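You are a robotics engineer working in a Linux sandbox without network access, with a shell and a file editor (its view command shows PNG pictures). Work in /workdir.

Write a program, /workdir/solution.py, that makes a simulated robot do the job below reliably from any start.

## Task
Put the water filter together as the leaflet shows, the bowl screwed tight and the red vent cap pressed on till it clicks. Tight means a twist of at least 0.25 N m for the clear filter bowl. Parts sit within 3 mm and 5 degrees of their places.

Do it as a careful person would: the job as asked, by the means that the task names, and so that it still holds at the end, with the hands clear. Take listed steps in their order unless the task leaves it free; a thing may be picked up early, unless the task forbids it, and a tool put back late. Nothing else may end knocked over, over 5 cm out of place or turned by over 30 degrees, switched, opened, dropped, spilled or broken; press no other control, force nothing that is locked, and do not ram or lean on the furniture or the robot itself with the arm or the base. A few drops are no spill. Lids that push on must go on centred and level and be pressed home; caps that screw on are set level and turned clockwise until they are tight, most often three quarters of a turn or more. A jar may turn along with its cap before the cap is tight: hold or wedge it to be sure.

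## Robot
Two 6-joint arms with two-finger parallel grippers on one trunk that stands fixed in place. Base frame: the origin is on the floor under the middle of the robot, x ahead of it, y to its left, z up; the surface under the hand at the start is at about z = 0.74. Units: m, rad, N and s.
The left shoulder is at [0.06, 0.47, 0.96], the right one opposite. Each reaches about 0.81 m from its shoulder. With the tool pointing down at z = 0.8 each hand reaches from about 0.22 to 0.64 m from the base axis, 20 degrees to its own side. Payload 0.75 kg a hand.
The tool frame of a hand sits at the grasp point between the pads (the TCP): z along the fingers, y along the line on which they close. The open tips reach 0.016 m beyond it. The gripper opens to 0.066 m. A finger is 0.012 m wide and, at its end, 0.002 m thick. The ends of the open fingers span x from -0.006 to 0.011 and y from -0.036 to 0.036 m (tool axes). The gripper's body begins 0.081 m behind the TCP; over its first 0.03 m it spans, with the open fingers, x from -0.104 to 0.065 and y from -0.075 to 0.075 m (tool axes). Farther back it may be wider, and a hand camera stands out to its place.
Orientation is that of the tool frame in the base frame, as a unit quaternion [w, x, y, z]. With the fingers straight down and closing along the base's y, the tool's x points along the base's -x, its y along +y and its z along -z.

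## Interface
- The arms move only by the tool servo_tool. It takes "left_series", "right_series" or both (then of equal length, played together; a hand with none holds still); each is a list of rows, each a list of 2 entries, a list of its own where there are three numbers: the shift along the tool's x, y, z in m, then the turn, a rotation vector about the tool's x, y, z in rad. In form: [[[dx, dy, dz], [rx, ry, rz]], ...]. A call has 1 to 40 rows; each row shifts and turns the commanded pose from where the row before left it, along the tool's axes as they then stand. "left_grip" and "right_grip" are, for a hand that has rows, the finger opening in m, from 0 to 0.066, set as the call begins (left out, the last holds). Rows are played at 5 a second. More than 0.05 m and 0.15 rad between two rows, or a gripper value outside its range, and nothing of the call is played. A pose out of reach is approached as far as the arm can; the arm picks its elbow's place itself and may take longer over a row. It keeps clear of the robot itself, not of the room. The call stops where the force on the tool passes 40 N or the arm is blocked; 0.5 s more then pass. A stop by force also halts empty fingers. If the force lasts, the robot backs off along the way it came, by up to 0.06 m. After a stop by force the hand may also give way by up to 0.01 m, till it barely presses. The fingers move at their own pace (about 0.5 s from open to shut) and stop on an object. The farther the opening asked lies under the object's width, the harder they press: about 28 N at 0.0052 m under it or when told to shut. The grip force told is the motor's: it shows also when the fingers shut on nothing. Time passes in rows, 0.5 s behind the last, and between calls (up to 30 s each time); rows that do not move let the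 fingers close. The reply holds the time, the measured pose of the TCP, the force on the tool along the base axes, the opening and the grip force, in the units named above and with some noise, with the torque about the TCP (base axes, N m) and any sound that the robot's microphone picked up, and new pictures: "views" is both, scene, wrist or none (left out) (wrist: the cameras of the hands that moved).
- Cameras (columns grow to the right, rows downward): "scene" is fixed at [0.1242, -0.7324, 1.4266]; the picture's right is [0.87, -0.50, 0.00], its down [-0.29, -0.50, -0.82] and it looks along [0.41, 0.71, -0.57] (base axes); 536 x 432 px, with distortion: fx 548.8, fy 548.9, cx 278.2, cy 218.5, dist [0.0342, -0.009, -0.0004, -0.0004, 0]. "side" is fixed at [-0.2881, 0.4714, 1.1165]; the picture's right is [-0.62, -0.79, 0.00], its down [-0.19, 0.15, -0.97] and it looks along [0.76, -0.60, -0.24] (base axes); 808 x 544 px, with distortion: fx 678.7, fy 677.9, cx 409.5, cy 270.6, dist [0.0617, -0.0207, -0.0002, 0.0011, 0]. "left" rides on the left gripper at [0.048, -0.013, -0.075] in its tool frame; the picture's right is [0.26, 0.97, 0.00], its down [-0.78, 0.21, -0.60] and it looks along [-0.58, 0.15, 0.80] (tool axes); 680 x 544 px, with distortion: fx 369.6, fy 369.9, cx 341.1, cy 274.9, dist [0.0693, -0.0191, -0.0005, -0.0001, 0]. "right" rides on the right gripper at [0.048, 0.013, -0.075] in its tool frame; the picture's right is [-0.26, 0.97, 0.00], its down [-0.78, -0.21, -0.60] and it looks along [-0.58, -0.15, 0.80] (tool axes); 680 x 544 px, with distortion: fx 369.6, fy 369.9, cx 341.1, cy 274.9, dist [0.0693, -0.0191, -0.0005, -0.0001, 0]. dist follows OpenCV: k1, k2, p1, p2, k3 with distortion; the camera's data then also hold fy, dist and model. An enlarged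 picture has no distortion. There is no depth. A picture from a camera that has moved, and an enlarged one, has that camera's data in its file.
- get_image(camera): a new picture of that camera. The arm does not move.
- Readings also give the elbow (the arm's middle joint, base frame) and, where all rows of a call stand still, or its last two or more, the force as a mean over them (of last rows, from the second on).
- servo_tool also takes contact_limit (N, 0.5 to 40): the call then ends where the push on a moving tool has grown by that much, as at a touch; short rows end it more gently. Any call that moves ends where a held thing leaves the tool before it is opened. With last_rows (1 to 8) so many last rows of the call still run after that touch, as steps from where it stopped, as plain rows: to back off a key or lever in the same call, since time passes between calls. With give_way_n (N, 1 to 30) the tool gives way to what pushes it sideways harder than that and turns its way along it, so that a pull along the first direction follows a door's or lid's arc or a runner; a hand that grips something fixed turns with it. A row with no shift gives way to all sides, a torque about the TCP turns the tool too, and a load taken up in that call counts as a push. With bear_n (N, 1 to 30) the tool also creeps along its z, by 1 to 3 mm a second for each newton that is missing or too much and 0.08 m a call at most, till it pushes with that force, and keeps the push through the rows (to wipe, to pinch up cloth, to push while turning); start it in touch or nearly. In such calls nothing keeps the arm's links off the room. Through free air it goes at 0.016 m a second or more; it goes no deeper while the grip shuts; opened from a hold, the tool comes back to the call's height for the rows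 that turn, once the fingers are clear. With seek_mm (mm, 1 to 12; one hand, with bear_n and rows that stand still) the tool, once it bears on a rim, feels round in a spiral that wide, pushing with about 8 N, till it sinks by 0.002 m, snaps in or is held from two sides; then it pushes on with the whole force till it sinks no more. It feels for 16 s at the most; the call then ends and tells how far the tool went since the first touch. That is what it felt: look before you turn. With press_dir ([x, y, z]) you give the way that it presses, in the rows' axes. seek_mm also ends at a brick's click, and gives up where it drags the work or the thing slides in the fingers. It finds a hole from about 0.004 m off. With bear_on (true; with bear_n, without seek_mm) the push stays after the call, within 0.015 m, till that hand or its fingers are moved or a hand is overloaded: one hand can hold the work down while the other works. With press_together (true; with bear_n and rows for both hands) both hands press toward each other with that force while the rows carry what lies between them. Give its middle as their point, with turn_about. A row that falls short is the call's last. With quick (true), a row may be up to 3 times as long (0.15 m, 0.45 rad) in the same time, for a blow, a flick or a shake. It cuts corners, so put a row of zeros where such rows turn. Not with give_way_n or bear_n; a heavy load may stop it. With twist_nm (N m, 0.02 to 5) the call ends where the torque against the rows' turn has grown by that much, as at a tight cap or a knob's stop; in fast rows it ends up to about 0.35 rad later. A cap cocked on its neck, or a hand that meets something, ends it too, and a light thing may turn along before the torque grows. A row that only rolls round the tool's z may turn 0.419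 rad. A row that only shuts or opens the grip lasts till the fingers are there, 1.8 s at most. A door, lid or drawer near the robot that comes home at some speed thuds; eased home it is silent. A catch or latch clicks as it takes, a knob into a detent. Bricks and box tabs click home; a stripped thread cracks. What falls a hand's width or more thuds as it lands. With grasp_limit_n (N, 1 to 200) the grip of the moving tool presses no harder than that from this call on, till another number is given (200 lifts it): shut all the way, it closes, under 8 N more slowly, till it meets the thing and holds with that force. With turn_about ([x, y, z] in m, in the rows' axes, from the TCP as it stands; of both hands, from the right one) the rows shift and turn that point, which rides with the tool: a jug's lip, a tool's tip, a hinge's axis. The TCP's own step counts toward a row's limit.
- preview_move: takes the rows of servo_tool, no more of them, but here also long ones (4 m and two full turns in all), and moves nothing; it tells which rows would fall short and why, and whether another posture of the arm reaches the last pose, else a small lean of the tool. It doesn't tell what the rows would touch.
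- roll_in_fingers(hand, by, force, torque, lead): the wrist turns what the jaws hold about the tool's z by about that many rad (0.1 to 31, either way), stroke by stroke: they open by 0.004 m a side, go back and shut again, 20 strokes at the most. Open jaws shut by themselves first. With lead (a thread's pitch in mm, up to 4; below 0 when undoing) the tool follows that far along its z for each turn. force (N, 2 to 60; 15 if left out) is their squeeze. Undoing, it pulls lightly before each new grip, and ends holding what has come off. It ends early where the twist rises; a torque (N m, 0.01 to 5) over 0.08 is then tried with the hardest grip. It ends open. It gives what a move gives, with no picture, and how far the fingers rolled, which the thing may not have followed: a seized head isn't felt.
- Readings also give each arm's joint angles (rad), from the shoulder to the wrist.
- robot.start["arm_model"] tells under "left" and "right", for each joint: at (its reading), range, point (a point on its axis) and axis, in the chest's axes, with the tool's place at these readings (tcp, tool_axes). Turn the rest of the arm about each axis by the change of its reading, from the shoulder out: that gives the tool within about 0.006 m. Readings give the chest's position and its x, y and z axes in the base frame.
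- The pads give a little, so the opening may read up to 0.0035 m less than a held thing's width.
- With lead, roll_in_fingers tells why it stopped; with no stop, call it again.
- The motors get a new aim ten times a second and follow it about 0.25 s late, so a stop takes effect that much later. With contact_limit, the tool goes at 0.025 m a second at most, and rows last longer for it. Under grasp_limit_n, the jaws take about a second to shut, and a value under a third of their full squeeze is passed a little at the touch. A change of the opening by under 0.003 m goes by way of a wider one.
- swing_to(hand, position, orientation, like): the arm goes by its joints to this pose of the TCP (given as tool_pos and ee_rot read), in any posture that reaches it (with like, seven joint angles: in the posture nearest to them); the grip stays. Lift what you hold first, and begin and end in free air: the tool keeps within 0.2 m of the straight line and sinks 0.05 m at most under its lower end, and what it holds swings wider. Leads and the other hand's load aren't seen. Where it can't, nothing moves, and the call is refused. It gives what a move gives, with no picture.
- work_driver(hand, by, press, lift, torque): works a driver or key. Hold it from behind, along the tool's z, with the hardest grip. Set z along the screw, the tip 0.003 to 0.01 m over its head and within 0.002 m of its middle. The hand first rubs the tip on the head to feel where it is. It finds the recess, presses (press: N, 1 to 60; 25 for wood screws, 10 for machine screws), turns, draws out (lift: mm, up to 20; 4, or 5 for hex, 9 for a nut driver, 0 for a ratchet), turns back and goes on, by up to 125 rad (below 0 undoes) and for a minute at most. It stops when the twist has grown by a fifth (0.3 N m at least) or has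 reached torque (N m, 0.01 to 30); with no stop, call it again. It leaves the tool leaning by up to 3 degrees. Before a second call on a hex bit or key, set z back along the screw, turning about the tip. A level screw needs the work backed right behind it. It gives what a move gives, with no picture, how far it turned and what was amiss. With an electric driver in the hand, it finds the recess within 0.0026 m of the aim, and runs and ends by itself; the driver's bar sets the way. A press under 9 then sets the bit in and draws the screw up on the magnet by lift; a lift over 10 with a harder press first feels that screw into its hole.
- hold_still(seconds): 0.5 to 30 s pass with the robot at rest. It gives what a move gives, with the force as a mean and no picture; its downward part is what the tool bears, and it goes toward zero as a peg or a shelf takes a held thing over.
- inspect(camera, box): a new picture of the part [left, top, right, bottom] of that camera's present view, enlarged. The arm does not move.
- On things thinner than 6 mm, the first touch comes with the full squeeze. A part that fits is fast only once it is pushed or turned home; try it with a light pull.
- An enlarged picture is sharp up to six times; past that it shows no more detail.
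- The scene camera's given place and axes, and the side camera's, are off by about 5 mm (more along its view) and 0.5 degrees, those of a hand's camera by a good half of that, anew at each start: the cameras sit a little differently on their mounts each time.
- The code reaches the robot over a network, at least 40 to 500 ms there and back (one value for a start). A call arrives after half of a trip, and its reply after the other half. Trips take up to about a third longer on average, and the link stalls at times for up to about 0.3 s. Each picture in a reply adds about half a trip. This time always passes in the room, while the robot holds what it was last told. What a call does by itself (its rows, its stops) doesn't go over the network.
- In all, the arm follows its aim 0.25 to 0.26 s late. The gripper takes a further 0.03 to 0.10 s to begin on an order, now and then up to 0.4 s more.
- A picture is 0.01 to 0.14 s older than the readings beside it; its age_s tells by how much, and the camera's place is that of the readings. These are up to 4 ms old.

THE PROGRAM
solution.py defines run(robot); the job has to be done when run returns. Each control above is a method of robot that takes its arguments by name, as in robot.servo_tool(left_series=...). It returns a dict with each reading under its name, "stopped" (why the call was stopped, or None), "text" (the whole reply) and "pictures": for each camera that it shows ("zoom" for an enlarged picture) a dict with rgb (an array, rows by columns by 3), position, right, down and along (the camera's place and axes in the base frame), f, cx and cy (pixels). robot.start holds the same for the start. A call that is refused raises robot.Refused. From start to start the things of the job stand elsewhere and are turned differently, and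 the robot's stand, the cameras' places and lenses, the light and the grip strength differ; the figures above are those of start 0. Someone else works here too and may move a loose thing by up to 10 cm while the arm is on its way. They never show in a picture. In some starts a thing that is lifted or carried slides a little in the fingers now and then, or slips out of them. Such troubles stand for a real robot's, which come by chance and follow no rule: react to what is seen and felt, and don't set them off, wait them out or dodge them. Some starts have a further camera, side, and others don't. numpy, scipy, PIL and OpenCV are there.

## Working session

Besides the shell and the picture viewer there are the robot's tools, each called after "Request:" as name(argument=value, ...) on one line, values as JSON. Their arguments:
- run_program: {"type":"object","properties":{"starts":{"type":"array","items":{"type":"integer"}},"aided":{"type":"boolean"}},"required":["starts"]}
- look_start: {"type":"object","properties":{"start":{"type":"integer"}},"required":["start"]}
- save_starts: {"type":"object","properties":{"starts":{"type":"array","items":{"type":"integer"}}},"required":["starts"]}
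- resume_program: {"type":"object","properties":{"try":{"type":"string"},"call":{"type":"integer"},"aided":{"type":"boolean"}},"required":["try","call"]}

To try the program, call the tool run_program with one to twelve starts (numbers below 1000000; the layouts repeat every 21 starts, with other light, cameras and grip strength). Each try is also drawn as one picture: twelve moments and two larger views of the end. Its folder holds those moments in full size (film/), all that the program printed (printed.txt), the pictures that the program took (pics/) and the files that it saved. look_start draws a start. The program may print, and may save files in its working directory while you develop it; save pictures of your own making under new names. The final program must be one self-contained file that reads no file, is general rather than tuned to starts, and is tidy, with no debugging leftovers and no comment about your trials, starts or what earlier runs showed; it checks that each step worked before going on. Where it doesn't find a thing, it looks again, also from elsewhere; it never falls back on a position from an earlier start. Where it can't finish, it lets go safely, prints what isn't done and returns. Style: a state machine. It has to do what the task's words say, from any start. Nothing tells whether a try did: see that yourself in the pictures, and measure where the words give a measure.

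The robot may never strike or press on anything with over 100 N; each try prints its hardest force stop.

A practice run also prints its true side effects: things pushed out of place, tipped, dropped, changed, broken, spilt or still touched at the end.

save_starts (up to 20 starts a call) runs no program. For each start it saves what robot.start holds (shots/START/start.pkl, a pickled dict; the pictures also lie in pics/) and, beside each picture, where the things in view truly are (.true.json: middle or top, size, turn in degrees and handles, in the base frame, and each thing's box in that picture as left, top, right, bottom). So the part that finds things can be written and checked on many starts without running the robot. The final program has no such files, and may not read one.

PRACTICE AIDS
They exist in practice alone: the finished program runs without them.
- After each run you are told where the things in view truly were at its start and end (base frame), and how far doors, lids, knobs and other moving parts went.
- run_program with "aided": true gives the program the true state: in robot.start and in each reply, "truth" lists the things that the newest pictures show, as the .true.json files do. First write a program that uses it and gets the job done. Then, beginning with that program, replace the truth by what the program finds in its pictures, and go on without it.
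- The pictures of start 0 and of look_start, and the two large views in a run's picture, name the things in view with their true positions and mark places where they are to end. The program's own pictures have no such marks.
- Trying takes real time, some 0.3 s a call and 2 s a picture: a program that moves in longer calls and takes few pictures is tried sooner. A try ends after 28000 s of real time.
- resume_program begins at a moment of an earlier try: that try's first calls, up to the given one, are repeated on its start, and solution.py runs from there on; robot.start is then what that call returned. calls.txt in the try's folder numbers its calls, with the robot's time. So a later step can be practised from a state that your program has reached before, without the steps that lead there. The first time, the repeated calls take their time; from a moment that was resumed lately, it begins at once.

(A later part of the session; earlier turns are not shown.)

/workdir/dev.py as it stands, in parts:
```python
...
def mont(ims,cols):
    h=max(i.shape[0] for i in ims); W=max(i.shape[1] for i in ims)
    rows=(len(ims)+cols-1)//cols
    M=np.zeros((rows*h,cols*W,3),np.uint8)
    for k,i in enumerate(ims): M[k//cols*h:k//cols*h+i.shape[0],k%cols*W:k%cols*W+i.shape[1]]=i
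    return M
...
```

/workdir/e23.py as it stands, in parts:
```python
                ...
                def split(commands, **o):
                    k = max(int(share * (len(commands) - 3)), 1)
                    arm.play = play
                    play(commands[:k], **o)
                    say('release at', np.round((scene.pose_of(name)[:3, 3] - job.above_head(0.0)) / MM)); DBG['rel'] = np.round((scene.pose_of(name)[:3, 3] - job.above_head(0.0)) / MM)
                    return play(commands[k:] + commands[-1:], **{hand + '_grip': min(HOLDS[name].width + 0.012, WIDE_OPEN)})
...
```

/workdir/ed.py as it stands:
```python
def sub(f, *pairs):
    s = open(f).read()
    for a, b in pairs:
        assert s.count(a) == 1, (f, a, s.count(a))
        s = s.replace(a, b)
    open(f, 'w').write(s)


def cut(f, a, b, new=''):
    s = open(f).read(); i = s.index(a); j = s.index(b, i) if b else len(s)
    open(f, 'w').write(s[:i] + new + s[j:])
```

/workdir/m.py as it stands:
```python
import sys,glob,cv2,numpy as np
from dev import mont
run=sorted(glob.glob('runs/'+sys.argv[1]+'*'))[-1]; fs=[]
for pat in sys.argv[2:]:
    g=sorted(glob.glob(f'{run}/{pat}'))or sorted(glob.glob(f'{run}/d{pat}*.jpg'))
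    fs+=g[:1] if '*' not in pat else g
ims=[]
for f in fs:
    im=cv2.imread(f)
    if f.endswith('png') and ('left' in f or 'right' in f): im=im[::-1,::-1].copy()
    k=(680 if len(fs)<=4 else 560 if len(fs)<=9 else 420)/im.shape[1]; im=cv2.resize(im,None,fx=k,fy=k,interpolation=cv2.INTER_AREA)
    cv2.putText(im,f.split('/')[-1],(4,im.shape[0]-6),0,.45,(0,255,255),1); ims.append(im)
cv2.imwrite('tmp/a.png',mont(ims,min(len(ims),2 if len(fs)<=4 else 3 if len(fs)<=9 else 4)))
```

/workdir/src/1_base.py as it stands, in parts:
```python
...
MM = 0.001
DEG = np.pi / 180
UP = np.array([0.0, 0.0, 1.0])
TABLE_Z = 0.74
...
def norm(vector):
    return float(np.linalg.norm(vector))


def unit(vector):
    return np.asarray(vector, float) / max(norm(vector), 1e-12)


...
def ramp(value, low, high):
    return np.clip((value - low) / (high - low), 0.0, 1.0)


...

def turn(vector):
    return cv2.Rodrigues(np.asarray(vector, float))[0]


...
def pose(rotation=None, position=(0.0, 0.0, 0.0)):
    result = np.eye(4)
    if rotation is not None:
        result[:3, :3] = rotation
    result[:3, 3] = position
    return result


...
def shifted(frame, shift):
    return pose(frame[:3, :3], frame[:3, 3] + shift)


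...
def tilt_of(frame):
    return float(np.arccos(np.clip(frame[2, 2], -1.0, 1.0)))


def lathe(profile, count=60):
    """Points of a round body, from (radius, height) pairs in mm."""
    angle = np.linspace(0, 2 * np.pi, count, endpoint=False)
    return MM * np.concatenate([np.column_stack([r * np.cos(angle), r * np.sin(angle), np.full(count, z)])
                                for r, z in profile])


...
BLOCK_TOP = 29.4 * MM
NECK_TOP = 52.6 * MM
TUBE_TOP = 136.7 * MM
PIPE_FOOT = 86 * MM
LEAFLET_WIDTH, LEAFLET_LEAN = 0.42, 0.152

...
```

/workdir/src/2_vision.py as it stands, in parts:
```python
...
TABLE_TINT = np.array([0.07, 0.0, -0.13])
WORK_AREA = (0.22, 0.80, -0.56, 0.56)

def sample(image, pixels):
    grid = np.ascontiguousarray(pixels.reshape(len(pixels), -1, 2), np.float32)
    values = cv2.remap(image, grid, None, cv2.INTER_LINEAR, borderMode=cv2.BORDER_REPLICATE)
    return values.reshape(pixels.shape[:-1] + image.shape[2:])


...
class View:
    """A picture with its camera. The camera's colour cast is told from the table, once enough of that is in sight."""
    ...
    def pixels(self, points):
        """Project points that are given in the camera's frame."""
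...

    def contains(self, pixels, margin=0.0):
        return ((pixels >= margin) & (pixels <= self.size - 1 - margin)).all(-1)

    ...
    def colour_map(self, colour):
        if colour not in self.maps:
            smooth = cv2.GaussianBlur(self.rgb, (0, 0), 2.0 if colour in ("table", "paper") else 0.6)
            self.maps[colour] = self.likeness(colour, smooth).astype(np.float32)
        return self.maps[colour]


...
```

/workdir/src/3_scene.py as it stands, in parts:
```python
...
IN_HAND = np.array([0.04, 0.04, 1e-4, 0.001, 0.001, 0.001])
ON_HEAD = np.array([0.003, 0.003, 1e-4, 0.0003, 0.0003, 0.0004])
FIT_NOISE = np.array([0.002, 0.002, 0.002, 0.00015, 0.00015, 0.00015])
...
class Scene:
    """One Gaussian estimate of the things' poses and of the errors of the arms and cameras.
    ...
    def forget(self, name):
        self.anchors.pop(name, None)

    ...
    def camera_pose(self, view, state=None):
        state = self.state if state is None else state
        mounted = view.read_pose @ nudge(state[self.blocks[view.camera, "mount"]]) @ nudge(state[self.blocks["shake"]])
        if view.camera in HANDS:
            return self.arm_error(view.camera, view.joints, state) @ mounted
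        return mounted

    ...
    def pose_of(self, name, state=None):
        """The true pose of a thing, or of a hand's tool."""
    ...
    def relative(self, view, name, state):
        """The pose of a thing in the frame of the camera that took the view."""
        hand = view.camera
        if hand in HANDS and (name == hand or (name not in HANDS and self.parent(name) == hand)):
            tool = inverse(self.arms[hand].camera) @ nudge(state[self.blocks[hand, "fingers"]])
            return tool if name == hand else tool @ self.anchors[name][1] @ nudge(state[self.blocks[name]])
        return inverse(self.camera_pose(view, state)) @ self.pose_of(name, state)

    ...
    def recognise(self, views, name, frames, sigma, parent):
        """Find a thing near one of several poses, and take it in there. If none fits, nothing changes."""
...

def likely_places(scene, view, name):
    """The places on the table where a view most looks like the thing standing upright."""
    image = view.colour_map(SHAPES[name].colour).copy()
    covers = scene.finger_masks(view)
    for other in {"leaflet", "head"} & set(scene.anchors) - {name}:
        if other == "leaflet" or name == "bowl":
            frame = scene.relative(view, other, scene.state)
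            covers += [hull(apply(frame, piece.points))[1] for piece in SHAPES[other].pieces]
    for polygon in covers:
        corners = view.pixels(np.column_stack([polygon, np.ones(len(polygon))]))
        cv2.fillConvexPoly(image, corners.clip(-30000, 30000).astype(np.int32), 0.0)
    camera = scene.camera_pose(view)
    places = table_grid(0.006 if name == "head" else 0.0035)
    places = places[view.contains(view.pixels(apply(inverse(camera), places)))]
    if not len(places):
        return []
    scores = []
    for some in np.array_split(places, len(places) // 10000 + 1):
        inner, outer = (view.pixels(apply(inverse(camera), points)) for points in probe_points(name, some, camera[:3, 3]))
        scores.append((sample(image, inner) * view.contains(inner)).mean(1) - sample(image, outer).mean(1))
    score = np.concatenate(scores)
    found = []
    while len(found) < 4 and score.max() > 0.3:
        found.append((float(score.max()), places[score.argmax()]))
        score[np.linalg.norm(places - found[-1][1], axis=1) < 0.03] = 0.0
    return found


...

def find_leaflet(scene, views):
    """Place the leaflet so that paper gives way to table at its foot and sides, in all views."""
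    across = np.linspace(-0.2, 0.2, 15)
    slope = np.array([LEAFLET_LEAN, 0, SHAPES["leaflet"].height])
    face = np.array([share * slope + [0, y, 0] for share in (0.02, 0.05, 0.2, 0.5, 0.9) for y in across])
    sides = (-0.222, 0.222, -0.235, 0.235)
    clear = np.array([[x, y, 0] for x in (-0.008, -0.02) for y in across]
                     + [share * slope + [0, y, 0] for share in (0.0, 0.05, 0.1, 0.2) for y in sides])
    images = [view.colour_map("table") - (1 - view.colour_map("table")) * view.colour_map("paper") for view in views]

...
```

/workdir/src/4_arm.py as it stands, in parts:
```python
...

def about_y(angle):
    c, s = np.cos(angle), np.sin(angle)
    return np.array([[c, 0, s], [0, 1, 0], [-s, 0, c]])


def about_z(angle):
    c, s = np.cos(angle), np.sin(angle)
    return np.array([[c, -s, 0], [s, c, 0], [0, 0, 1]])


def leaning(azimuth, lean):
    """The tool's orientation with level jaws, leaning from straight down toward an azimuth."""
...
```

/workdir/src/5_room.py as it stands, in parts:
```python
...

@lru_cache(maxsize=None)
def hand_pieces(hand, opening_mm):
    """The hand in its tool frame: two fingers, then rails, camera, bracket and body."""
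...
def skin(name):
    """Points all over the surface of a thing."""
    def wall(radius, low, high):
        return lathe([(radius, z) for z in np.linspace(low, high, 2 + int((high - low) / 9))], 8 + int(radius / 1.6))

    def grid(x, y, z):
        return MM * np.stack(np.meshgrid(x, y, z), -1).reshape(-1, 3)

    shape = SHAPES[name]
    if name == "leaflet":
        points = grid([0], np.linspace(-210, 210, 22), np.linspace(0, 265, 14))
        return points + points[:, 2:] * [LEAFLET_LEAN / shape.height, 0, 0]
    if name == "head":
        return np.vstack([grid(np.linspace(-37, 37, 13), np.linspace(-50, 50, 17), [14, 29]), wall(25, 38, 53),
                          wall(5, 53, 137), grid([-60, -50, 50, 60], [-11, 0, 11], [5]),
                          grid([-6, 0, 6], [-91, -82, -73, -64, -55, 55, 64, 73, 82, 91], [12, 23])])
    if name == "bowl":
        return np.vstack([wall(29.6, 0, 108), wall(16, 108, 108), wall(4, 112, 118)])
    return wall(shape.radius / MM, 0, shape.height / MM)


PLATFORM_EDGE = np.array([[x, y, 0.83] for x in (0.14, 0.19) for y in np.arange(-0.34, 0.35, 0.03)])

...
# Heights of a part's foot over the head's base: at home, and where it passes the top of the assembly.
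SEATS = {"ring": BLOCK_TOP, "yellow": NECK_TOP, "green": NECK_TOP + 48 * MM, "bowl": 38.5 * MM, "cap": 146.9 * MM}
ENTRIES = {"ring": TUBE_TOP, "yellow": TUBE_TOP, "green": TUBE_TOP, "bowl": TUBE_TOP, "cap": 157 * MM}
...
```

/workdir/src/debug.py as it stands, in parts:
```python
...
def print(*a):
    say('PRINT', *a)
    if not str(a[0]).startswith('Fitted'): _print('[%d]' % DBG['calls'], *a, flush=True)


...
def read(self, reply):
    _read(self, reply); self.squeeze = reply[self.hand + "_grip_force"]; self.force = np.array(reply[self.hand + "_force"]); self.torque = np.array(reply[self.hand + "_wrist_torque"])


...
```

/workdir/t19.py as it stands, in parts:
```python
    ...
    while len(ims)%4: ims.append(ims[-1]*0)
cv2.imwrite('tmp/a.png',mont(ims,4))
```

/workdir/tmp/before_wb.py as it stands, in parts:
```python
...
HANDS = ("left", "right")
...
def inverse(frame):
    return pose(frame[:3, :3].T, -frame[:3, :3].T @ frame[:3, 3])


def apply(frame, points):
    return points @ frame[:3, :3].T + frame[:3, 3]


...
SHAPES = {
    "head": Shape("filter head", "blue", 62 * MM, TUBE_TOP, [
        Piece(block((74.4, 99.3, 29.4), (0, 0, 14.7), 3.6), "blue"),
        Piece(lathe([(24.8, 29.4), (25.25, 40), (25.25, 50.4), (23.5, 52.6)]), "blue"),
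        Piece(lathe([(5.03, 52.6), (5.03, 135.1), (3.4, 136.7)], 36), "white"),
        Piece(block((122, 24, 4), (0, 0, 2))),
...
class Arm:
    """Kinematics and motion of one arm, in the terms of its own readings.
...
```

Request:
run_program(starts=[1,3,4,8,9,13], aided=true)

```text
start 1: the program ran to its end; ended at 353 s after 149 calls; force stops 0; side effects: none; picture: runs/047_start1/film.png
truly, at the start (base frame, m): black seal ring middle [0.425, -0.067, 0.744], turned 76.0 degrees; yellow softener cartridge middle [0.362, -0.223, 0.764], turned 169.0 degrees; green carbon cartridge middle [0.48, 0.314, 0.756], turned 60.0 degrees; clear filter bowl middle [0.584, -0.244, 0.799], turned -175.0 degrees; red vent cap middle [0.516, 0.242, 0.748], turned 163.0 degrees
truly, at the end (base frame, m): black seal ring middle [0.409, -0.006, 0.744], turned 62.0 degrees; yellow softener cartridge middle [0.277, -0.032, 0.762], turned -163.0 degrees; green carbon cartridge middle [0.497, 0.112, 0.756], turned 66.0 degrees; clear filter bowl middle [0.444, -0.169, 0.77], turned 147.0 degrees; red vent cap middle [0.464, 0.039, 0.749], turned -154.0 degrees
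[20] from [-43.  93. 144.]
[24] DROP 1 cap call 0 [472.  31. 748.] tilt 0 yaw 112.0 rel [-46.  83.   8.]
[38] from [-48.  71. 125.]
[42] DROP 2 cap call 0 [464.  39. 749.] tilt 90 yaw -154.0 rel [-54.  91.   9.]
[44] trouble the green carbon cartridge is not where it was
[47] from [-48.  71. 125.]
[51] DROP 3 green call 0 [535. 267. 756.] tilt 0 yaw 55.0 rel [ 17. 319.  16.]
[66] from [-28. 132. 114.]
[70] DROP 4 green call 0 [497. 112. 756.] tilt 0 yaw 66.0 rel [-21. 163.  16.]
[86] from [-73. -62. 132.]
[90] DROP 5 yellow call 0 [277. -32. 762.] tilt 90 yaw -163.0 rel [-241.   20.   22.]
[103] from [-88. -11.  61.]
[107] DROP 6 ring call 0 [431. -60. 744.] tilt 0 yaw 61.0 rel [-87.  -8.   4.]
[122] from [-110.   45.   56.]
[126] DROP 7 ring call 0 [409.  -6. 744.] tilt 0 yaw 62.0 rel [-109.   46.    4.]
[145] from [-40. -64. 133.]
[149] DROP 8 bowl call 0 [ 444. -169.  770.] tilt 90 yaw 147.0 rel [ -74. -117.   30.]

start 3: the program ran to its end; ended at 356 s after 161 calls; force stops 0; side effects: filter bowl on the floor; picture: runs/047_start3/film.png
truly, at the start (base frame, m): black seal ring middle [0.495, -0.262, 0.744], turned -175.0 degrees; yellow softener cartridge middle [0.342, 0.0, 0.764], turned 80.0 degrees; green carbon cartridge middle [0.459, 0.038, 0.756], turned -147.0 degrees; clear filter bowl middle [0.558, -0.144, 0.799], turned 142.0 degrees; red vent cap middle [0.565, 0.143, 0.748], turned 162.0 degrees
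truly, at the end (base frame, m): black seal ring middle [0.471, -0.151, 0.744], turned -172.0 degrees; yellow softener cartridge middle [0.454, -0.097, 0.764], turned 57.0 degrees; green carbon cartridge middle [0.52, -0.05, 0.809], turned -132.0 degrees; red vent cap middle [0.488, 0.026, 0.749], turned -72.0 degrees
[9] trouble the red vent cap is not where it was
[12] from None
[16] DROP 1 cap call 0 [485. 174. 748.] tilt 0 yaw 158.0 rel [-35. 221.   8.]
[32] from [-42. 140.  98.]
[36] DROP 2 cap call 0 [485.  56. 749.] tilt 180 yaw -130.0 rel [-35. 103.   9.]
[47] trouble the fingers did not close on the green carbon cartridge
[50] from [-42. 140.  98.]
[54] DROP 3 green call 0 [450.  35. 756.] tilt 0 yaw -148.0 rel [-70.  82.  16.]
[70] from [  0.  -1. 148.]
[74] DROP 4 green call 0 [520. -50. 809.] tilt 0 yaw -132.0 rel [ 0. -3. 69.]
[87] from [-126.   10.   81.]
[91] DROP 5 yellow call 0 [389. -60. 764.] tilt 0 yaw 70.0 rel [-130.  -12.   24.]
[104] from [-72. -37. 127.]
[108] DROP 6 yellow call 0 [454. -97. 764.] tilt 0 yaw 57.0 rel [-66. -49.  24.]
[121] from [ -48. -102.  126.]
[125] DROP 7 ring call 0 [ 471. -150.  744.] tilt 0 yaw -171.0 rel [ -49. -103.    4.]
[136] trouble the right hand is held back
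[140] from [ -48. -102.  126.]
[144] DROP 8 ring call 0 [ 475. -152.  744.] tilt 0 yaw -172.0 rel [ -45. -105.    4.]
[157] from [-25. -61. 111.]
[161] DROP 9 bowl call -1 [ 291. -727.   30.] tilt 90 yaw -101.0 rel [-229. -680. -710.]

start 4: the program ran to its end; ended at 277 s after 144 calls; force stops 0; side effects: none; picture: runs/047_start4/film.png
truly, at the start (base frame, m): black seal ring middle [0.496, -0.176, 0.744], turned 107.0 degrees; yellow softener cartridge middle [0.396, 0.061, 0.764], turned 160.0 degrees; green carbon cartridge middle [0.373, 0.256, 0.756], turned 98.0 degrees; clear filter bowl middle [0.48, -0.282, 0.799], turned -53.0 degrees; red vent cap middle [0.451, 0.329, 0.748], turned 8.0 degrees
truly, at the end (base frame, m): black seal ring middle [0.57, 0.001, 0.788], turned 159.0 degrees; yellow softener cartridge middle [0.386, 0.133, 0.762], turned -117.0 degrees; green carbon cartridge middle [0.502, 0.155, 0.762], turned 141.0 degrees; clear filter bowl middle [0.436, -0.028, 0.77], turned 60.0 degrees; red vent cap middle [0.524, 0.053, 0.748], turned -16.0 degrees
[21] from [-53.  46. 170.]
[25] DROP 1 cap call 0 [521.  46. 748.] tilt 0 yaw -14.0 rel [-48.  47.   8.]
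[40] from [-50.  49.  86.]
[44] DROP 2 cap call 0 [524.  53. 748.] tilt 0 yaw -16.0 rel [-45.  54.   8.]
[46] trouble the green carbon cartridge is not where it was
[49] from [-50.  49.  86.]
[53] DROP 3 green call 0 [450. 225. 756.] tilt 0 yaw 103.0 rel [-119.  226.   16.]
[67] from [-86. 135.  89.]
[71] DROP 4 green call 0 [502. 155. 762.] tilt 90 yaw 141.0 rel [-67. 156.  22.]
[84] from [-95.  -5. 103.]
[88] DROP 5 yellow call 0 [386. 133. 762.] tilt 90 yaw -117.0 rel [-184.  134.   22.]
[102] from [ -65. -103.   85.]
[106] DROP 6 ring call 0 [502. -94. 744.] tilt 0 yaw 118.0 rel [-68. -93.   4.]
[121] from [ -0.   2. 147.]
[125] DROP 7 ring call 0 [570.   1. 788.] tilt 18 yaw 159.0 rel [-0.  2. 48.]
[140] from [-61. -71. 136.]
[144] DROP 8 bowl call 0 [436. -28. 770.] tilt 90 yaw 60.0 rel [-134.  -27.   30.]

start 8: the program ran to its end; ended at 353 s after 172 calls; force stops 0; side effects: none; picture: runs/047_start8/film.png
truly, at the start (base frame, m): black seal ring middle [0.425, 0.198, 0.744], turned 140.0 degrees; yellow softener cartridge middle [0.447, -0.06, 0.764], turned -61.0 degrees; green carbon cartridge middle [0.362, -0.015, 0.756], turned 44.0 degrees; clear filter bowl middle [0.341, -0.217, 0.799], turned -121.0 degrees; red vent cap middle [0.555, 0.153, 0.748], turned 141.0 degrees
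truly, at the end (base frame, m): black seal ring middle [0.455, 0.1, 0.744], turned 110.0 degrees; yellow softener cartridge middle [0.261, -0.018, 0.762], turned 109.0 degrees; clear filter bowl middle [0.415, -0.073, 0.799], turned -111.0 degrees; red vent cap middle [0.471, 0.045, 0.748], turned 160.0 degrees
[23] from [ 10. 120.  71.]
[27] DROP 1 cap call 0 [528. 123. 748.] tilt 0 yaw 136.0 rel [  7. 121.   8.]
[40] from [-50.  47. 173.]
[44] DROP 2 cap call 0 [471.  45. 748.] tilt 0 yaw 160.0 rel [-50.  43.   8.]
[60] from [-17.  17. 157.]
[64] DROP 3 green call -1 [196. 377. 761.] tilt 90 yaw 116.0 rel [-325.  375.   21.]
[79] from [-87. -83. 115.]
[83] DROP 4 yellow call 0 [422. -98. 764.] tilt 0 yaw -47.0 rel [-99. -99.  24.]
[96] from [-70. -13.  93.]
[100] DROP 5 yellow call 0 [261. -18. 762.] tilt 90 yaw 109.0 rel [-260.  -20.   22.]
[113] from [-69. 147.  72.]
[117] DROP 6 ring call 0 [453. 155. 744.] tilt 0 yaw 128.0 rel [-68. 153.   4.]
[130] from [-54. 113.  83.]
[134] DROP 7 ring call 0 [455. 100. 744.] tilt 0 yaw 110.0 rel [-66.  98.   4.]
[147] from [-144. -160.   63.]
[151] DROP 8 bowl call 0 [ 374. -156.  799.] tilt 0 yaw -116.0 rel [-147. -158.   59.]
[168] from [-81. -17. 109.]
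[172] DROP 9 bowl call 0 [415. -73. 799.] tilt 0 yaw -111.0 rel [-106.  -75.   59.]

start 9: the program ran to its end; ended at 284 s after 132 calls; force stops 0; side effects: filter bowl is still touched; picture: runs/047_start9/film.png
truly, at the start (base frame, m): black seal ring middle [0.466, 0.27, 0.744], turned 147.0 degrees; yellow softener cartridge middle [0.463, -0.109, 0.764], turned -14.0 degrees; green carbon cartridge middle [0.489, 0.137, 0.756], turned -143.0 degrees; clear filter bowl middle [0.557, -0.158, 0.799], turned 166.0 degrees; red vent cap middle [0.639, 0.316, 0.748], turned 33.0 degrees
truly, at the end (base frame, m): black seal ring middle [0.412, 0.113, 0.744], turned 169.0 degrees; yellow softener cartridge middle [0.304, -0.446, 0.762], turned -87.0 degrees; green carbon cartridge middle [0.21, 0.26, 0.762], turned 0.0 degrees; clear filter bowl middle [0.203, -0.022, 0.769], turned 0.0 degrees; red vent cap middle [0.555, 0.129, 0.749], turned -143.0 degrees
[23] from [-31.  86. 142.]
[27] DROP 1 cap call 0 [518. 109. 749.] tilt 90 yaw 51.0 rel [-45.  59.   9.]
[35] trouble the green carbon cartridge has slid in the fingers
[38] from [-31.  86. 142.]
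[42] DROP 2 green call 0 [489. 137. 756.] tilt 0 yaw -143.0 rel [-74.  88.  16.]
[56] from [-37.  35. 167.]
[60] DROP 3 green call 0 [210. 260. 762.] tilt 90 yaw 0.0 rel [-353.  210.   22.]
[74] from [-71. -21. 109.]
[78] DROP 4 yellow call 0 [ 304. -446.  762.] tilt 90 yaw -87.0 rel [-260. -495.   22.]
[91] from [-91. 143.  68.]
[95] DROP 5 ring call 0 [478. 186. 744.] tilt 0 yaw 139.0 rel [-85. 136.   4.]
[111] from [-22.  14. 158.]
[115] DROP 6 ring call 0 [412. 113. 744.] tilt 0 yaw 169.0 rel [-152.   64.    4.]
[128] from [ -40. -107.   98.]
[132] DROP 7 bowl call 0 [203. -22. 769.] tilt 90 yaw 0.0 rel [-361.  -71.   29.]

start 13: the program ran to its end; ended at 182 s after 90 calls; force stops 0; side effects: none; picture: runs/047_start13/film.png
truly, at the start (base frame, m): black seal ring middle [0.422, 0.238, 0.744], turned 117.0 degrees; yellow softener cartridge middle [0.451, 0.022, 0.764], turned 160.0 degrees; green carbon cartridge middle [0.55, 0.324, 0.756], turned -21.0 degrees; clear filter bowl middle [0.583, -0.17, 0.799], turned -67.0 degrees; red vent cap middle [0.614, 0.096, 0.748], turned -173.0 degrees
truly, at the end (base frame, m): black seal ring middle [0.422, 0.238, 0.744], turned 118.0 degrees; yellow softener cartridge middle [0.43, 0.25, 0.767], turned 148.0 degrees; green carbon cartridge middle [0.553, 0.307, 0.762], turned -59.0 degrees; clear filter bowl middle [0.583, -0.17, 0.799], turned -67.0 degrees; red vent cap middle [0.505, 0.275, 0.749], turned -136.0 degrees
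[25] from [ -3.   6. 174.]
[29] DROP 1 cap call 0 [505. 275. 748.] tilt 180 yaw -136.0 rel [-13. 126.   8.]
[42] from [  3. 133.  62.]
[46] DROP 2 green call 0 [553. 307. 762.] tilt 90 yaw -59.0 rel [ 34. 158.  22.]
[60] from [-65. -55.  81.]
[64] DROP 3 yellow call 0 [443. 118. 764.] tilt 0 yaw 160.0 rel [-76. -31.  24.]
[77] from [-106.   75.  150.]
[81] DROP 4 yellow call 0 [430. 250. 767.] tilt 73 yaw 148.0 rel [-89. 101.  27.]
[83] trouble the black seal ring is not where it was
[86] from [-106.   75.  150.]
[90] DROP 5 ring call 0 [422. 238. 744.] tilt 0 yaw 118.0 rel [-97.  89.   4.]
[90] skip bowl
```

```bash
cd /workdir
cat > lib.py <<'E'
from dev import *
import sys,time,os
exec(''.join(open(f).read() for f in sorted(glob.glob('src/[1-7]_*.py'))))
TKEY = dict(ring='black', yellow='yellow', green='green', bowl='clear', cap='red')
def load(k):
    d=pickle.load(open(k,'rb')); arms={}
    for h in HANDS: a=arms[h]=Arm.__new__(Arm); vars(a).update(d['arms'][h])
    sc=Scene.__new__(Scene); vars(sc).update(d['scene']); sc.arms=arms; sc.shaken_view=None
    vs=[]
    for w in d['extra'].get('views',[]):
        v=View.__new__(View); vars(v).update(w); v.rgb=v.rgb.astype(np.float32); v.maps={}; vs.append(v)
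    return sc,vs,d['extra']
def crop(sc,v,p,r,size=200):
    c=apply(inverse(sc.camera_pose(v)),np.array(p)); px=v.pixels(c); h=max(r*v.focal[0]/c[2],4)
    M=np.array([[size/2/h,0,size/2-px[0]*size/2/h],[0,size/2/h,size/2-px[1]*size/2/h]])
    return cv2.warpAffine(np.clip(v.rgb[...,::-1],0,255).astype(np.uint8),M,(size,size),flags=cv2.INTER_CUBIC),M
E
cat > t20.py <<'E'
from lib import *
ims=[]
for k in sorted(glob.glob('runs/047*/keep_drop*')):
    sc,vs,e=load(k); n=e['name']; t=e['truth'][TKEY[n]]
    if t['tilt']<8 and not(n=='cap' and '_1_' in k and 'start4' in k): continue
    for v in (vs+vs)[:4]:
        im,_=crop(sc,v,t['centre'],max(SHAPES[n].height,2*SHAPES[n].radius)*0.9,150)
        cv2.putText(im,'%s %s %d'%(k.split('start')[1].split('/')[0],v.camera,t['tilt']),(2,12),0,.4,(0,0,255),1); ims.append(im)
cv2.imwrite('tmp/a.png',mont(ims,12))
E
OMP_NUM_THREADS=1 python3 t20.py
```

```text
(no output)
```

View /workdir/tmp/a.png

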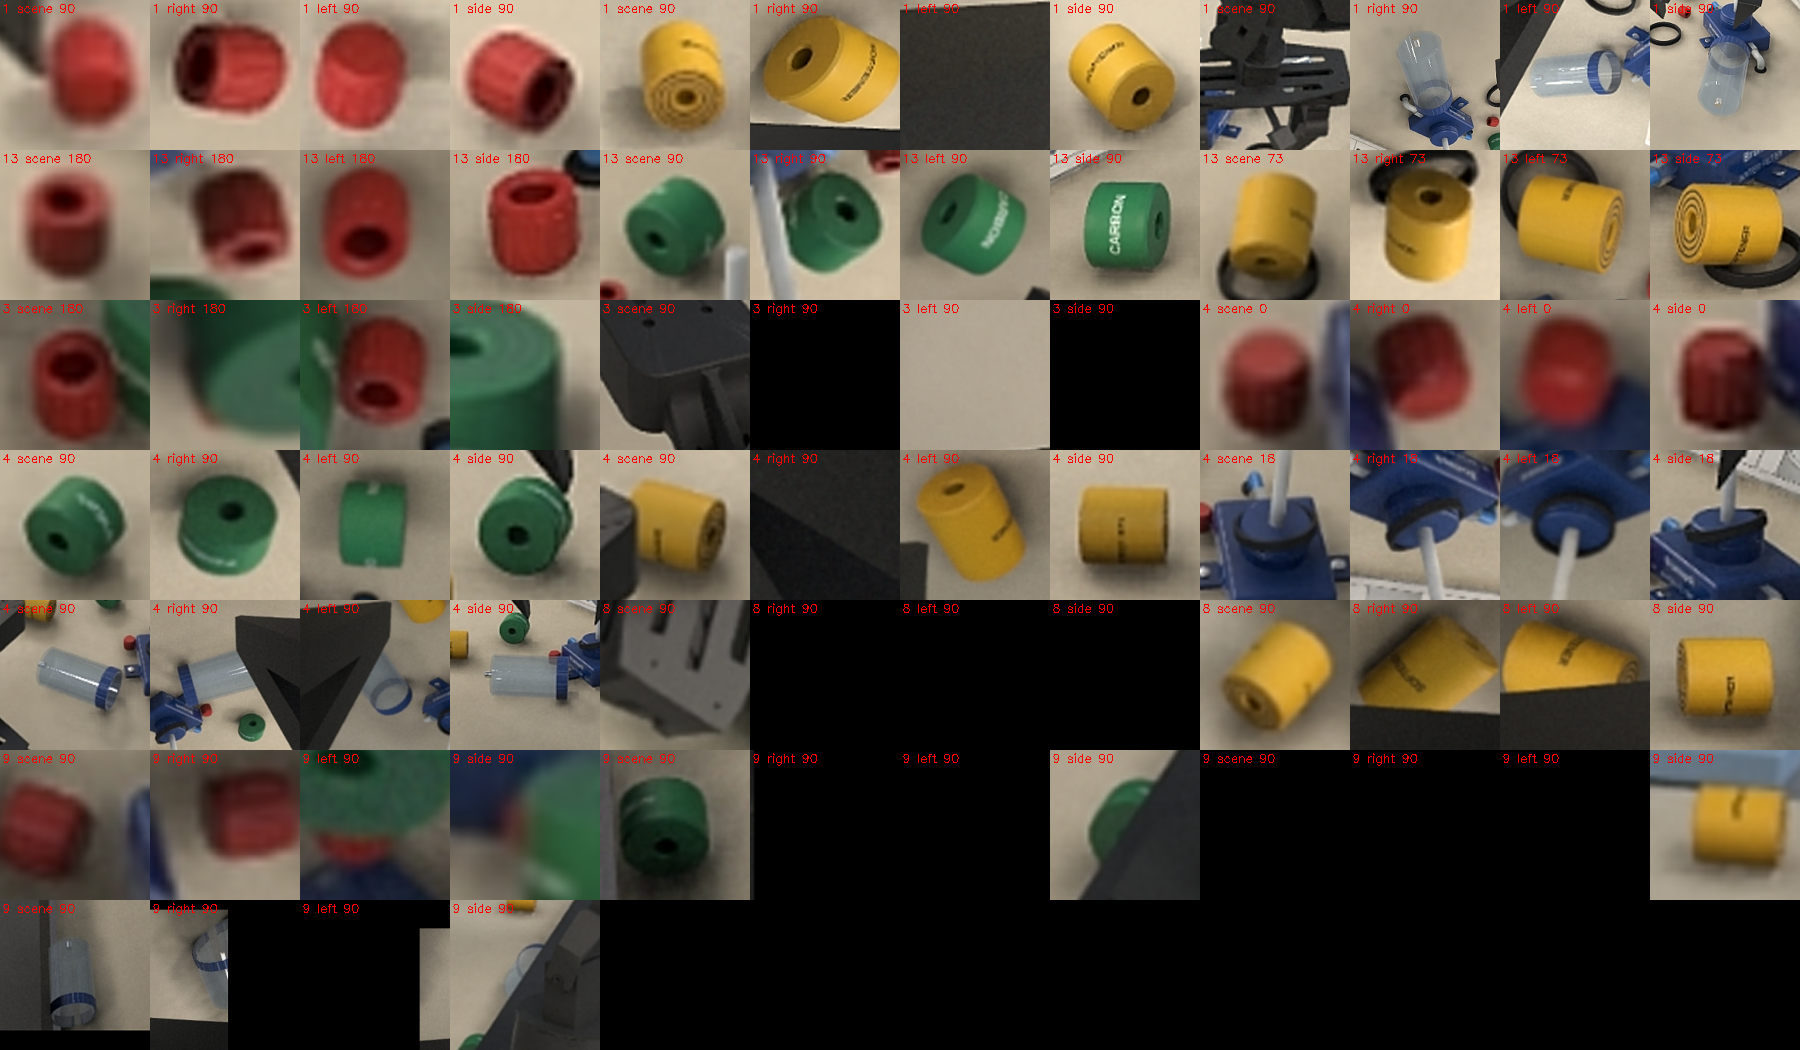

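```bash
cd /workdir && grep -n "obs green" runs/046_start2025/log.txt | grep "sup 0.9\|sup 1" | awk '{print $2,$3,$4,$5,$6,$7,$8,$9,$10,$11}' | sed -n 10,26p | tr '\n' ';'; ls runs/046_start2025/pics/*.png | xargs -n1 basename | sed -n 25,60p | tr '\n' ' '
```

```text
72 158.3] obs green side ok sup 1.00 n 30;74 164.8] obs green left ok sup 0.94 n 101;76 169.2] obs green left ok sup 0.90 n 113;80 177.4] obs green left ok sup 0.96 n 107;82 181.9] obs green left ok sup 0.98 n 109;84 185.9] obs green left ok sup 0.99 n 110;85 185.9] obs green right* ok sup 1.00 n 74;89 197.1] obs green left ok sup 0.96 n 107;90 197.1] obs green right* ok sup 1.00 n 80;96 207.0] obs green left ok sup 0.97 n 105;96 207.0] obs green right* ok sup 1.00 n 122;248.6] obs green left* ok sup 0.95 n 53 sur;286.4] obs green left* ok sup 0.96 n 69 sur;295.0] obs green right ok sup 0.96 n 66 sur;295.0] obs green left* ok sup 0.95 n 103 sur;306.1] obs green left ok sup 0.91 n 93 sur;521.6] obs green left ok sup 0.90 n 95 sur;059_left.png 061_left.png 066_left.png 069_left.png 071_left.png 072_zoom.png 077_left.png 079_zoom.png 085_left.png 086_zoom.png 087_scene.png 088_right.png 089_left.png 090_side.png 092_left.png 095_left.png 100_left.png 102_left.png 105_left.png 106_zoom.png 111_left.png 112_zoom.png 117_left.png 119_zoom.png 120_scene.png 121_right.png 122_left.png 123_side.png 127_right.png 129_right.png 134_right.png 136_right.png 141_right.png 142_zoom.png 150_right.png 151_zoom.png 
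```

```bash
cd /workdir && python3 m.py 046_start2025 pics/095_left.png pics/102_left.png pics/106_zoom.png pics/119_zoom.png
```

```text
(no output)
```

View /workdir/tmp/a.png

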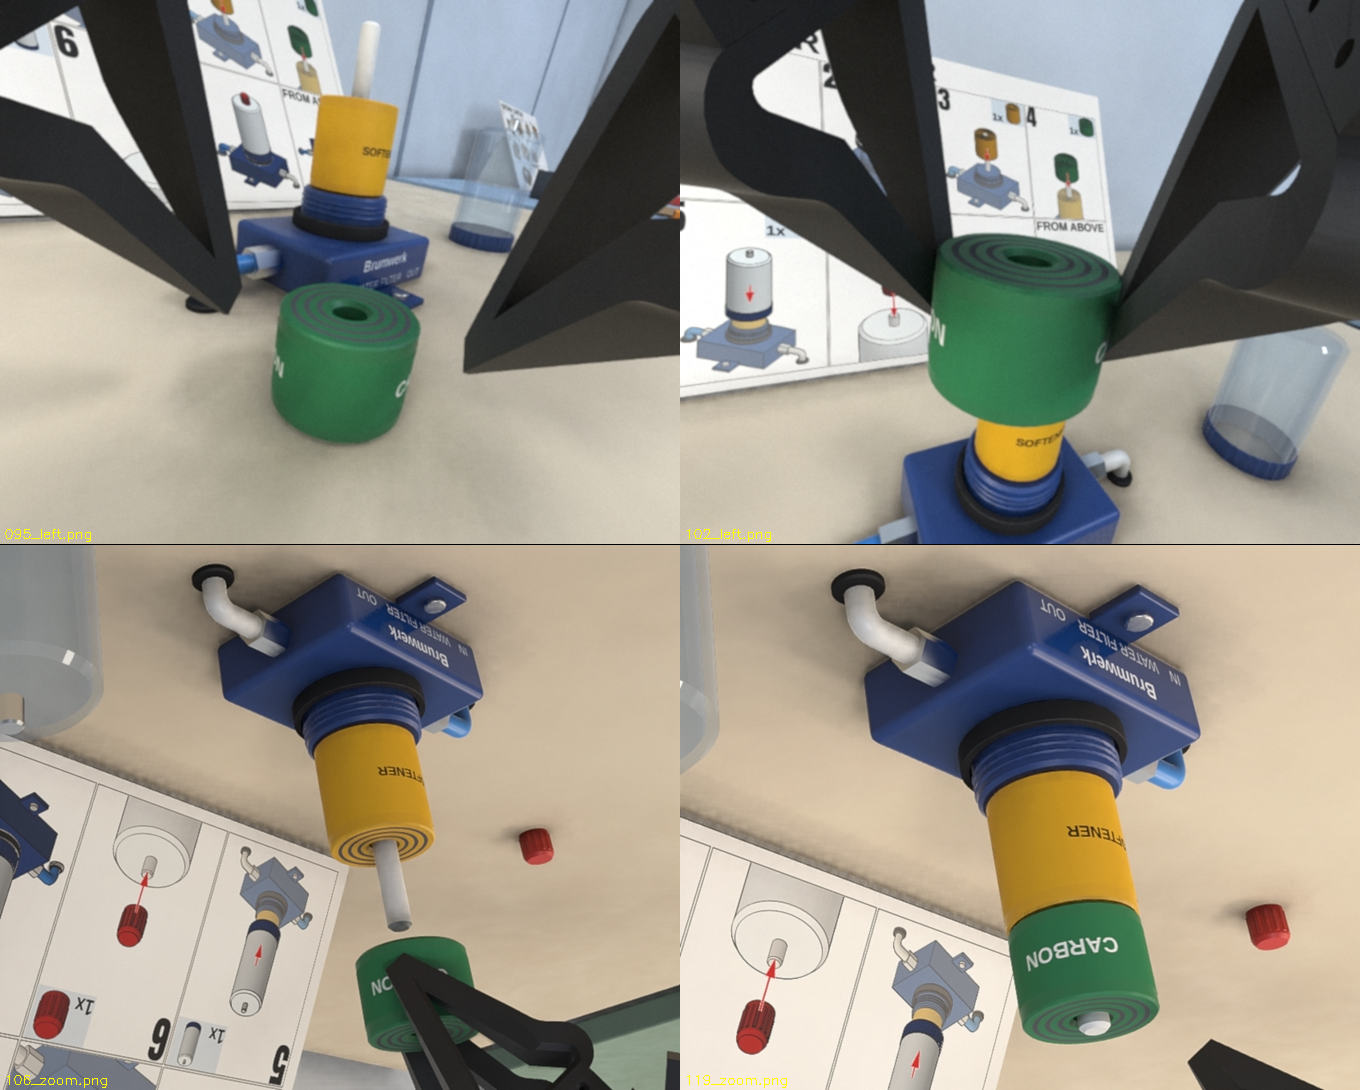

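```bash
cd /workdir && mkdir -p bak/046 && cp src/*.py bak/046/ && cat > tmp/p.py <<'E'
from ed import *
# ---- geometry
sub('src/4_arm.py',('''def about_y(angle):
    c, s = np.cos(angle), np.sin(angle)
    return np.array([[c, 0, s], [0, 1, 0], [-s, 0, c]])


def about_z(angle):
    c, s = np.cos(angle), np.sin(angle)
    return np.array([[c, -s, 0], [s, c, 0], [0, 0, 1]])


''',''))
sub('src/1_base.py',('''def turn(vector):
''','''def azimuth_of(vector):
    return np.arctan2(vector[1], vector[0])


def about_y(angle):
    c, s = np.cos(angle), np.sin(angle)
    return np.array([[c, 0, s], [0, 1, 0], [-s, 0, c]])


def about_z(angle):
    c, s = np.cos(angle), np.sin(angle)
    return np.array([[c, -s, 0], [s, c, 0], [0, 0, 1]])


def turn(vector):
'''))
# skin moves to the shapes
s=open('src/5_room.py').read(); i=s.index('@lru_cache(maxsize=None)\ndef skin(name):'); j=s.index('PLATFORM_EDGE =')
skin=s[i:j]; open('src/5_room.py','w').write(s[:i]+s[j:])
skin=skin.replace('wall(25, 38, 53),\n                          wall(5, 53, 137),','wall(25, 38, 53),\n                          wall(16, 53, 53), wall(5, 53, 137),')
open('src/1_base.py','a').write('\n\n'+skin+'''def resting(name, place, azimuth=0.0, tip=0.0):
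    """The pose of a part that rests on a level with its middle over a place, tipped toward an azimuth."""
    shape = SHAPES[name]
    rotation = about_z(azimuth) @ about_y(tip)
    rise = shape.radius * abs(np.sin(tip)) + shape.height / 2 * abs(np.cos(tip))
    return pose(rotation, place + rise * UP - shape.height / 2 * rotation[:, 2])
''')
sub('src/2_vision.py',('WORK_AREA = (0.22,','WORK_AREA = (0.19,'),
('''    def contains(self, pixels, margin=0.0):
''','''    def direction(self, pixel):
        """The line of sight through a pixel, in the camera's frame, with a depth of one."""
        line = np.array([0.0, 0.0, 1.0])
        for _ in range(5):
            line[:2] += (pixel - self.pixels(line)) / self.focal
        return line

    def contains(self, pixels, margin=0.0):
'''))
sub('src/3_scene.py',('''ON_HEAD = np.array([0.003''','''ASKEW = np.array([0.15, 0.15, 1e-4, 0.004, 0.004, 0.004])
ON_HEAD = np.array([0.003'''),
('''def likely_places(scene, view, name):
    """The places on the table where a view most looks like the thing standing upright."""
    image''','''def own_colour(scene, view, name):
    """Where a view shows a thing's colour, other than on the fingers, the leaflet or the head."""
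    image'''),
('''        cv2.fillConvexPoly(image, corners.clip(-30000, 30000).astype(np.int32), 0.0)
    camera = scene.camera_pose(view)
''','''        cv2.fillConvexPoly(image, corners.clip(-30000, 30000).astype(np.int32), 0.0)
    return image


def likely_places(scene, view, name):
    """The places on the table where a view most looks like the thing standing upright."""
    image = own_colour(scene, view, name)
    camera = scene.camera_pose(view)
'''),
('''def find_leaflet(scene, views):
''','''def fallen_guesses(scene, view, name):
    """Poses in which a part, on the table or on the assembly, would make a patch of its colour in a view."""
    shape = SHAPES[name]
    camera, head = scene.camera_pose(view), scene.pose_of("head")[:3, 3]
    patches = cv2.morphologyEx(np.uint8(own_colour(scene, view, name) > 0.5), cv2.MORPH_CLOSE, np.ones((5, 5)))
    stances = [(0.0, 0.0)] + [(azimuth, 25 if name == "ring" else 90) for azimuth in range(0, 360, 20)]
    for box in cv2.connectedComponentsWithStats(patches)[2][1:]:
        line = camera[:3, :3] @ view.direction(box[:2] + box[2:4] / 2 - 0.5)
        for level, (azimuth, tip) in product([0.0, BLOCK_TOP] + [BOWL_TOP] * (name == "cap"), stances):
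            frame = resting(name, (TABLE_Z + level) * UP, azimuth * DEG, tip * DEG)
            middle = apply(frame, shape.pieces[0].points.mean(0))
            depth = (middle[2] - camera[2, 3]) / line[2]
            place = camera[:3, 3] + depth * line
            if not 1.2 < box[2:4].max() * depth / view.focal[0] / shape.radius < 4.5:
                continue
            if norm((place - head)[:2]) < (0.06 if level else 0.7):
                yield shifted(frame, place - middle)


def find_fallen(scene, views, name):
    """Look for a part that may lie in any way, and take it into the scene if its outline fits."""
    scene.forget(name)
    frames = [frame for view in views for frame in fallen_guesses(scene, view, name)]
    if not frames:
        return False
    scores = np.zeros(len(frames))
    for view in views:
        back = inverse(scene.camera_pose(view))
        for points, image in ((SHAPES[name].pieces[0].points[::5], own_colour(scene, view, name)),
                              (skin(name)[::3], -view.colour_map("table"))):
            pixels = view.pixels(np.array([apply(back @ frame, points) for frame in frames]))
            scores += (sample(image, pixels) * view.contains(pixels)).mean(1)
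    return scene.recognise(views, name, [frames[i] for i in np.argsort(-scores)[:12]], ASKEW, None)


def seems_reversed(scene, views, name):
    """Whether a part is the other way round than noted: a cartridge has rings on top, the cap a hollow beneath."""
    shape = SHAPES[name]
    radii = np.linspace(0, 7, 20) if name == "cap" else np.linspace(10, 19.5, 20)
    evidence = 0.0
    for view, at_top in product(views, (False, True)):
        frame = scene.relative(view, name, scene.state)
        face = apply(frame, lathe([(radius, at_top * shape.height / MM) for radius in radii], 12)).reshape(20, 12, 3)
        facing = unit(face.mean((0, 1))) @ frame[:3, 2] * (-1 if at_top else 1)
        pixels = view.pixels(face)
        if facing > 0.3 and view.contains(pixels).all() and sample(view.colour_map(shape.colour), pixels).mean() > 0.3:
            mottling = np.median(np.log(sample(view.rgb, pixels) + 6).std(0).max(-1))
            evidence += facing * (ramp(mottling, 0.06, 0.18) - 0.5) * (1 if at_top == (name == "cap") else -1)
    return evidence > 0


def find_leaflet(scene, views):
'''))
sub('src/1_base.py',('TUBE_TOP = 136.7 * MM\n','TUBE_TOP = 136.7 * MM\nBOWL_TOP = 146.9 * MM\n'))
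sub('src/5_room.py',('"cap": 146.9 * MM}','"cap": BOWL_TOP}'))
E
python3 tmp/p.py && cat > t21.py <<'E'
from lib import *
ims=[]
ks=sorted(glob.glob('runs/047*/keep_drop*'))[int(sys.argv[1])::2]
for k in ks:
    sc,vs,e=load(k); n=e['name']; t=e['truth'][TKEY[n]]
    t0=time.time(); ok=find_fallen(sc,vs,n); out=''
    if ok:
        P=sc.pose_of(n); c=apply(P,SHAPES[n].height/2*UP); rev=n not in('ring','bowl') and seems_reversed(sc,vs,n)
        out='err %s tilt %.0f az %.0f rev %s'%(np.round((c-t['centre'])/MM),tilt_of(P)/DEG,azimuth_of(P[:,2])/DEG,rev)
    print(k[9:].replace('keep_drop_',''),np.round(t['centre'],2),'true tilt',t['tilt'],'yaw',t['yaw'],'|',ok,out,'%.1fs'%(time.time()-t0),flush=True)
E
(OMP_NUM_THREADS=1 python3 t21.py 0 > tmp/a0.txt 2>&1 &  OMP_NUM_THREADS=1 python3 t21.py 1 > tmp/a1.txt 2>&1; wait); sort tmp/a0.txt tmp/a1.txt
```

```text
start1/1_cap.pkl [0.47 0.03 0.75] true tilt 0 yaw 112.0 | True err [-3. -2.  1.] tilt 0 az 150 rev False 1.9s
start1/2_cap.pkl [0.46 0.04 0.75] true tilt 90 yaw -154.0 | True err [-2. -2.  0.] tilt 90 az -69 rev True 2.0s
start1/3_green.pkl [0.54 0.27 0.76] true tilt 0 yaw 55.0 | True err [-2. -2.  0.] tilt 1 az 114 rev True 1.6s
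start1/4_green.pkl [0.5  0.11 0.76] true tilt 0 yaw 66.0 | True err [-3. -2.  0.] tilt 0 az -91 rev True 1.9s
start1/5_yellow.pkl [ 0.28 -0.03  0.76] true tilt 90 yaw -163.0 | True err [-2. -1.  0.] tilt 90 az -74 rev True 1.7s
start1/6_ring.pkl [ 0.43 -0.06  0.74] true tilt 0 yaw 61.0 | False  2.7s
start1/7_ring.pkl [ 0.41 -0.01  0.74] true tilt 0 yaw 62.0 | False  2.7s
start1/8_bowl.pkl [ 0.44 -0.17  0.77] true tilt 90 yaw 147.0 | True err [ -7. -10.   6.] tilt 83 az -123 rev False 3.8s
start13/1_cap.pkl [0.5  0.28 0.75] true tilt 180 yaw -136.0 | True err [-2. -1.  2.] tilt 1 az 76 rev True 1.8s
start13/2_green.pkl [0.55 0.31 0.76] true tilt 90 yaw -59.0 | True err [-1. -1. -0.] tilt 90 az -148 rev True 1.9s
start13/3_yellow.pkl [0.44 0.12 0.76] true tilt 0 yaw 160.0 | True err [-1. -2. -0.] tilt 1 az 89 rev True 2.2s
start13/4_yellow.pkl [0.43 0.25 0.77] true tilt 73 yaw 148.0 | True err [ 1. -0.  0.] tilt 74 az 63 rev False 2.1s
start13/5_ring.pkl [0.42 0.24 0.74] true tilt 0 yaw 118.0 | False  2.8s
start3/1_cap.pkl [0.48 0.17 0.75] true tilt 0 yaw 158.0 | True err [0. 2. 0.] tilt 1 az -4 rev False 1.9s
start3/2_cap.pkl [0.48 0.06 0.75] true tilt 180 yaw -130.0 | True err [-0.  3.  1.] tilt 1 az 75 rev True 1.5s
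start3/3_green.pkl [0.45 0.04 0.76] true tilt 0 yaw -148.0 | True err [ 0.  3. -0.] tilt 1 az 35 rev True 2.0s
start3/4_green.pkl [ 0.52 -0.05  0.81] true tilt 0 yaw -132.0 | True err [  6. -12.  -9.] tilt 80 az -171 rev False 1.9s
start3/5_yellow.pkl [ 0.39 -0.06  0.76] true tilt 0 yaw 70.0 | True err [-1.  2. -1.] tilt 1 az 27 rev True 1.8s
start3/6_yellow.pkl [ 0.45 -0.1   0.76] true tilt 0 yaw 57.0 | True err [-1.  2.  0.] tilt 0 az 72 rev False 2.0s
start3/7_ring.pkl [ 0.47 -0.15  0.74] true tilt 0 yaw -171.0 | False  2.6s
start3/8_ring.pkl [ 0.48 -0.15  0.74] true tilt 0 yaw -172.0 | False  2.6s
start3/9_bowl.pkl [ 0.29 -0.73  0.03] true tilt 90 yaw -101.0 | False  0.1s
start4/1_cap.pkl [0.52 0.05 0.75] true tilt 0 yaw -14.0 | True err [-2. -2. -0.] tilt 1 az 81 rev False 2.0s
start4/2_cap.pkl [0.52 0.05 0.75] true tilt 0 yaw -16.0 | True err [-1. -2. -0.] tilt 91 az -44 rev True 1.9s
start4/3_green.pkl [0.45 0.22 0.76] true tilt 0 yaw 103.0 | True err [-2. -1. -0.] tilt 1 az 167 rev True 1.5s
start4/4_green.pkl [0.5  0.16 0.76] true tilt 90 yaw 141.0 | True err [ 1.  0. -0.] tilt 90 az 52 rev False 2.0s
start4/5_yellow.pkl [0.39 0.13 0.76] true tilt 90 yaw -117.0 | True err [-1. -1. -1.] tilt 90 az -26 rev False 1.7s
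start4/6_ring.pkl [ 0.5  -0.09  0.74] true tilt 0 yaw 118.0 | False  2.2s
start4/7_ring.pkl [0.57 0.   0.79] true tilt 18 yaw 159.0 | True err [ 0. -3. -0.] tilt 19 az 110 rev False 3.2s
start4/8_bowl.pkl [ 0.44 -0.03  0.77] true tilt 90 yaw 60.0 | True err [ 1. -0. -1.] tilt 90 az 150 rev False 3.9s
start8/1_cap.pkl [0.53 0.12 0.75] true tilt 0 yaw 136.0 | True err [-0.  3.  1.] tilt 2 az 93 rev False 1.9s
start8/2_cap.pkl [0.47 0.04 0.75] true tilt 0 yaw 160.0 | True err [-0.  2.  1.] tilt 1 az 60 rev False 1.9s
start8/3_green.pkl [0.2  0.38 0.76] true tilt 90 yaw 116.0 | False  0.8s
start8/4_yellow.pkl [ 0.42 -0.1   0.76] true tilt 0 yaw -47.0 | True err [ 0.  2. -0.] tilt 1 az 52 rev True 2.2s
start8/5_yellow.pkl [ 0.26 -0.02  0.76] true tilt 90 yaw 109.0 | True err [-0.  1.  0.] tilt 90 az 19 rev False 1.9s
start8/6_ring.pkl [0.45 0.16 0.74] true tilt 0 yaw 128.0 | False  0.9s
start8/7_ring.pkl [0.46 0.1  0.74] true tilt 0 yaw 110.0 | False  0.8s
start8/8_bowl.pkl [ 0.37 -0.16  0.8 ] true tilt 0 yaw -116.0 | True err [-2.  6. -2.] tilt 5 az -98 rev False 3.7s
start8/9_bowl.pkl [ 0.42 -0.07  0.8 ] true tilt 0 yaw -111.0 | True err [ 0.  6. -0.] tilt 4 az -104 rev False 4.4s
start9/1_cap.pkl [0.52 0.11 0.75] true tilt 90 yaw 51.0 | True err [-8. -0.  0.] tilt 91 az -39 rev False 1.5s
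start9/2_green.pkl [0.49 0.14 0.76] true tilt 0 yaw -143.0 | True err [-6. -2.  0.] tilt 1 az 108 rev True 1.9s
start9/3_green.pkl [0.21 0.26 0.76] true tilt 90 yaw 0.0 | True err [-5.  0. -0.] tilt 92 az 92 rev True 1.1s
start9/4_yellow.pkl [ 0.3  -0.45  0.76] true tilt 90 yaw -87.0 | True err [-7. -3. -1.] tilt 88 az 19 rev False 0.6s
start9/5_ring.pkl [0.48 0.19 0.74] true tilt 0 yaw 139.0 | False  1.7s
start9/6_ring.pkl [0.41 0.11 0.74] true tilt 0 yaw 169.0 | False  1.7s
start9/7_bowl.pkl [ 0.2  -0.02  0.77] true tilt 90 yaw 0.0 | True err [ -8. -99.  -3.] tilt 91 az -95 rev False 3.4s
```

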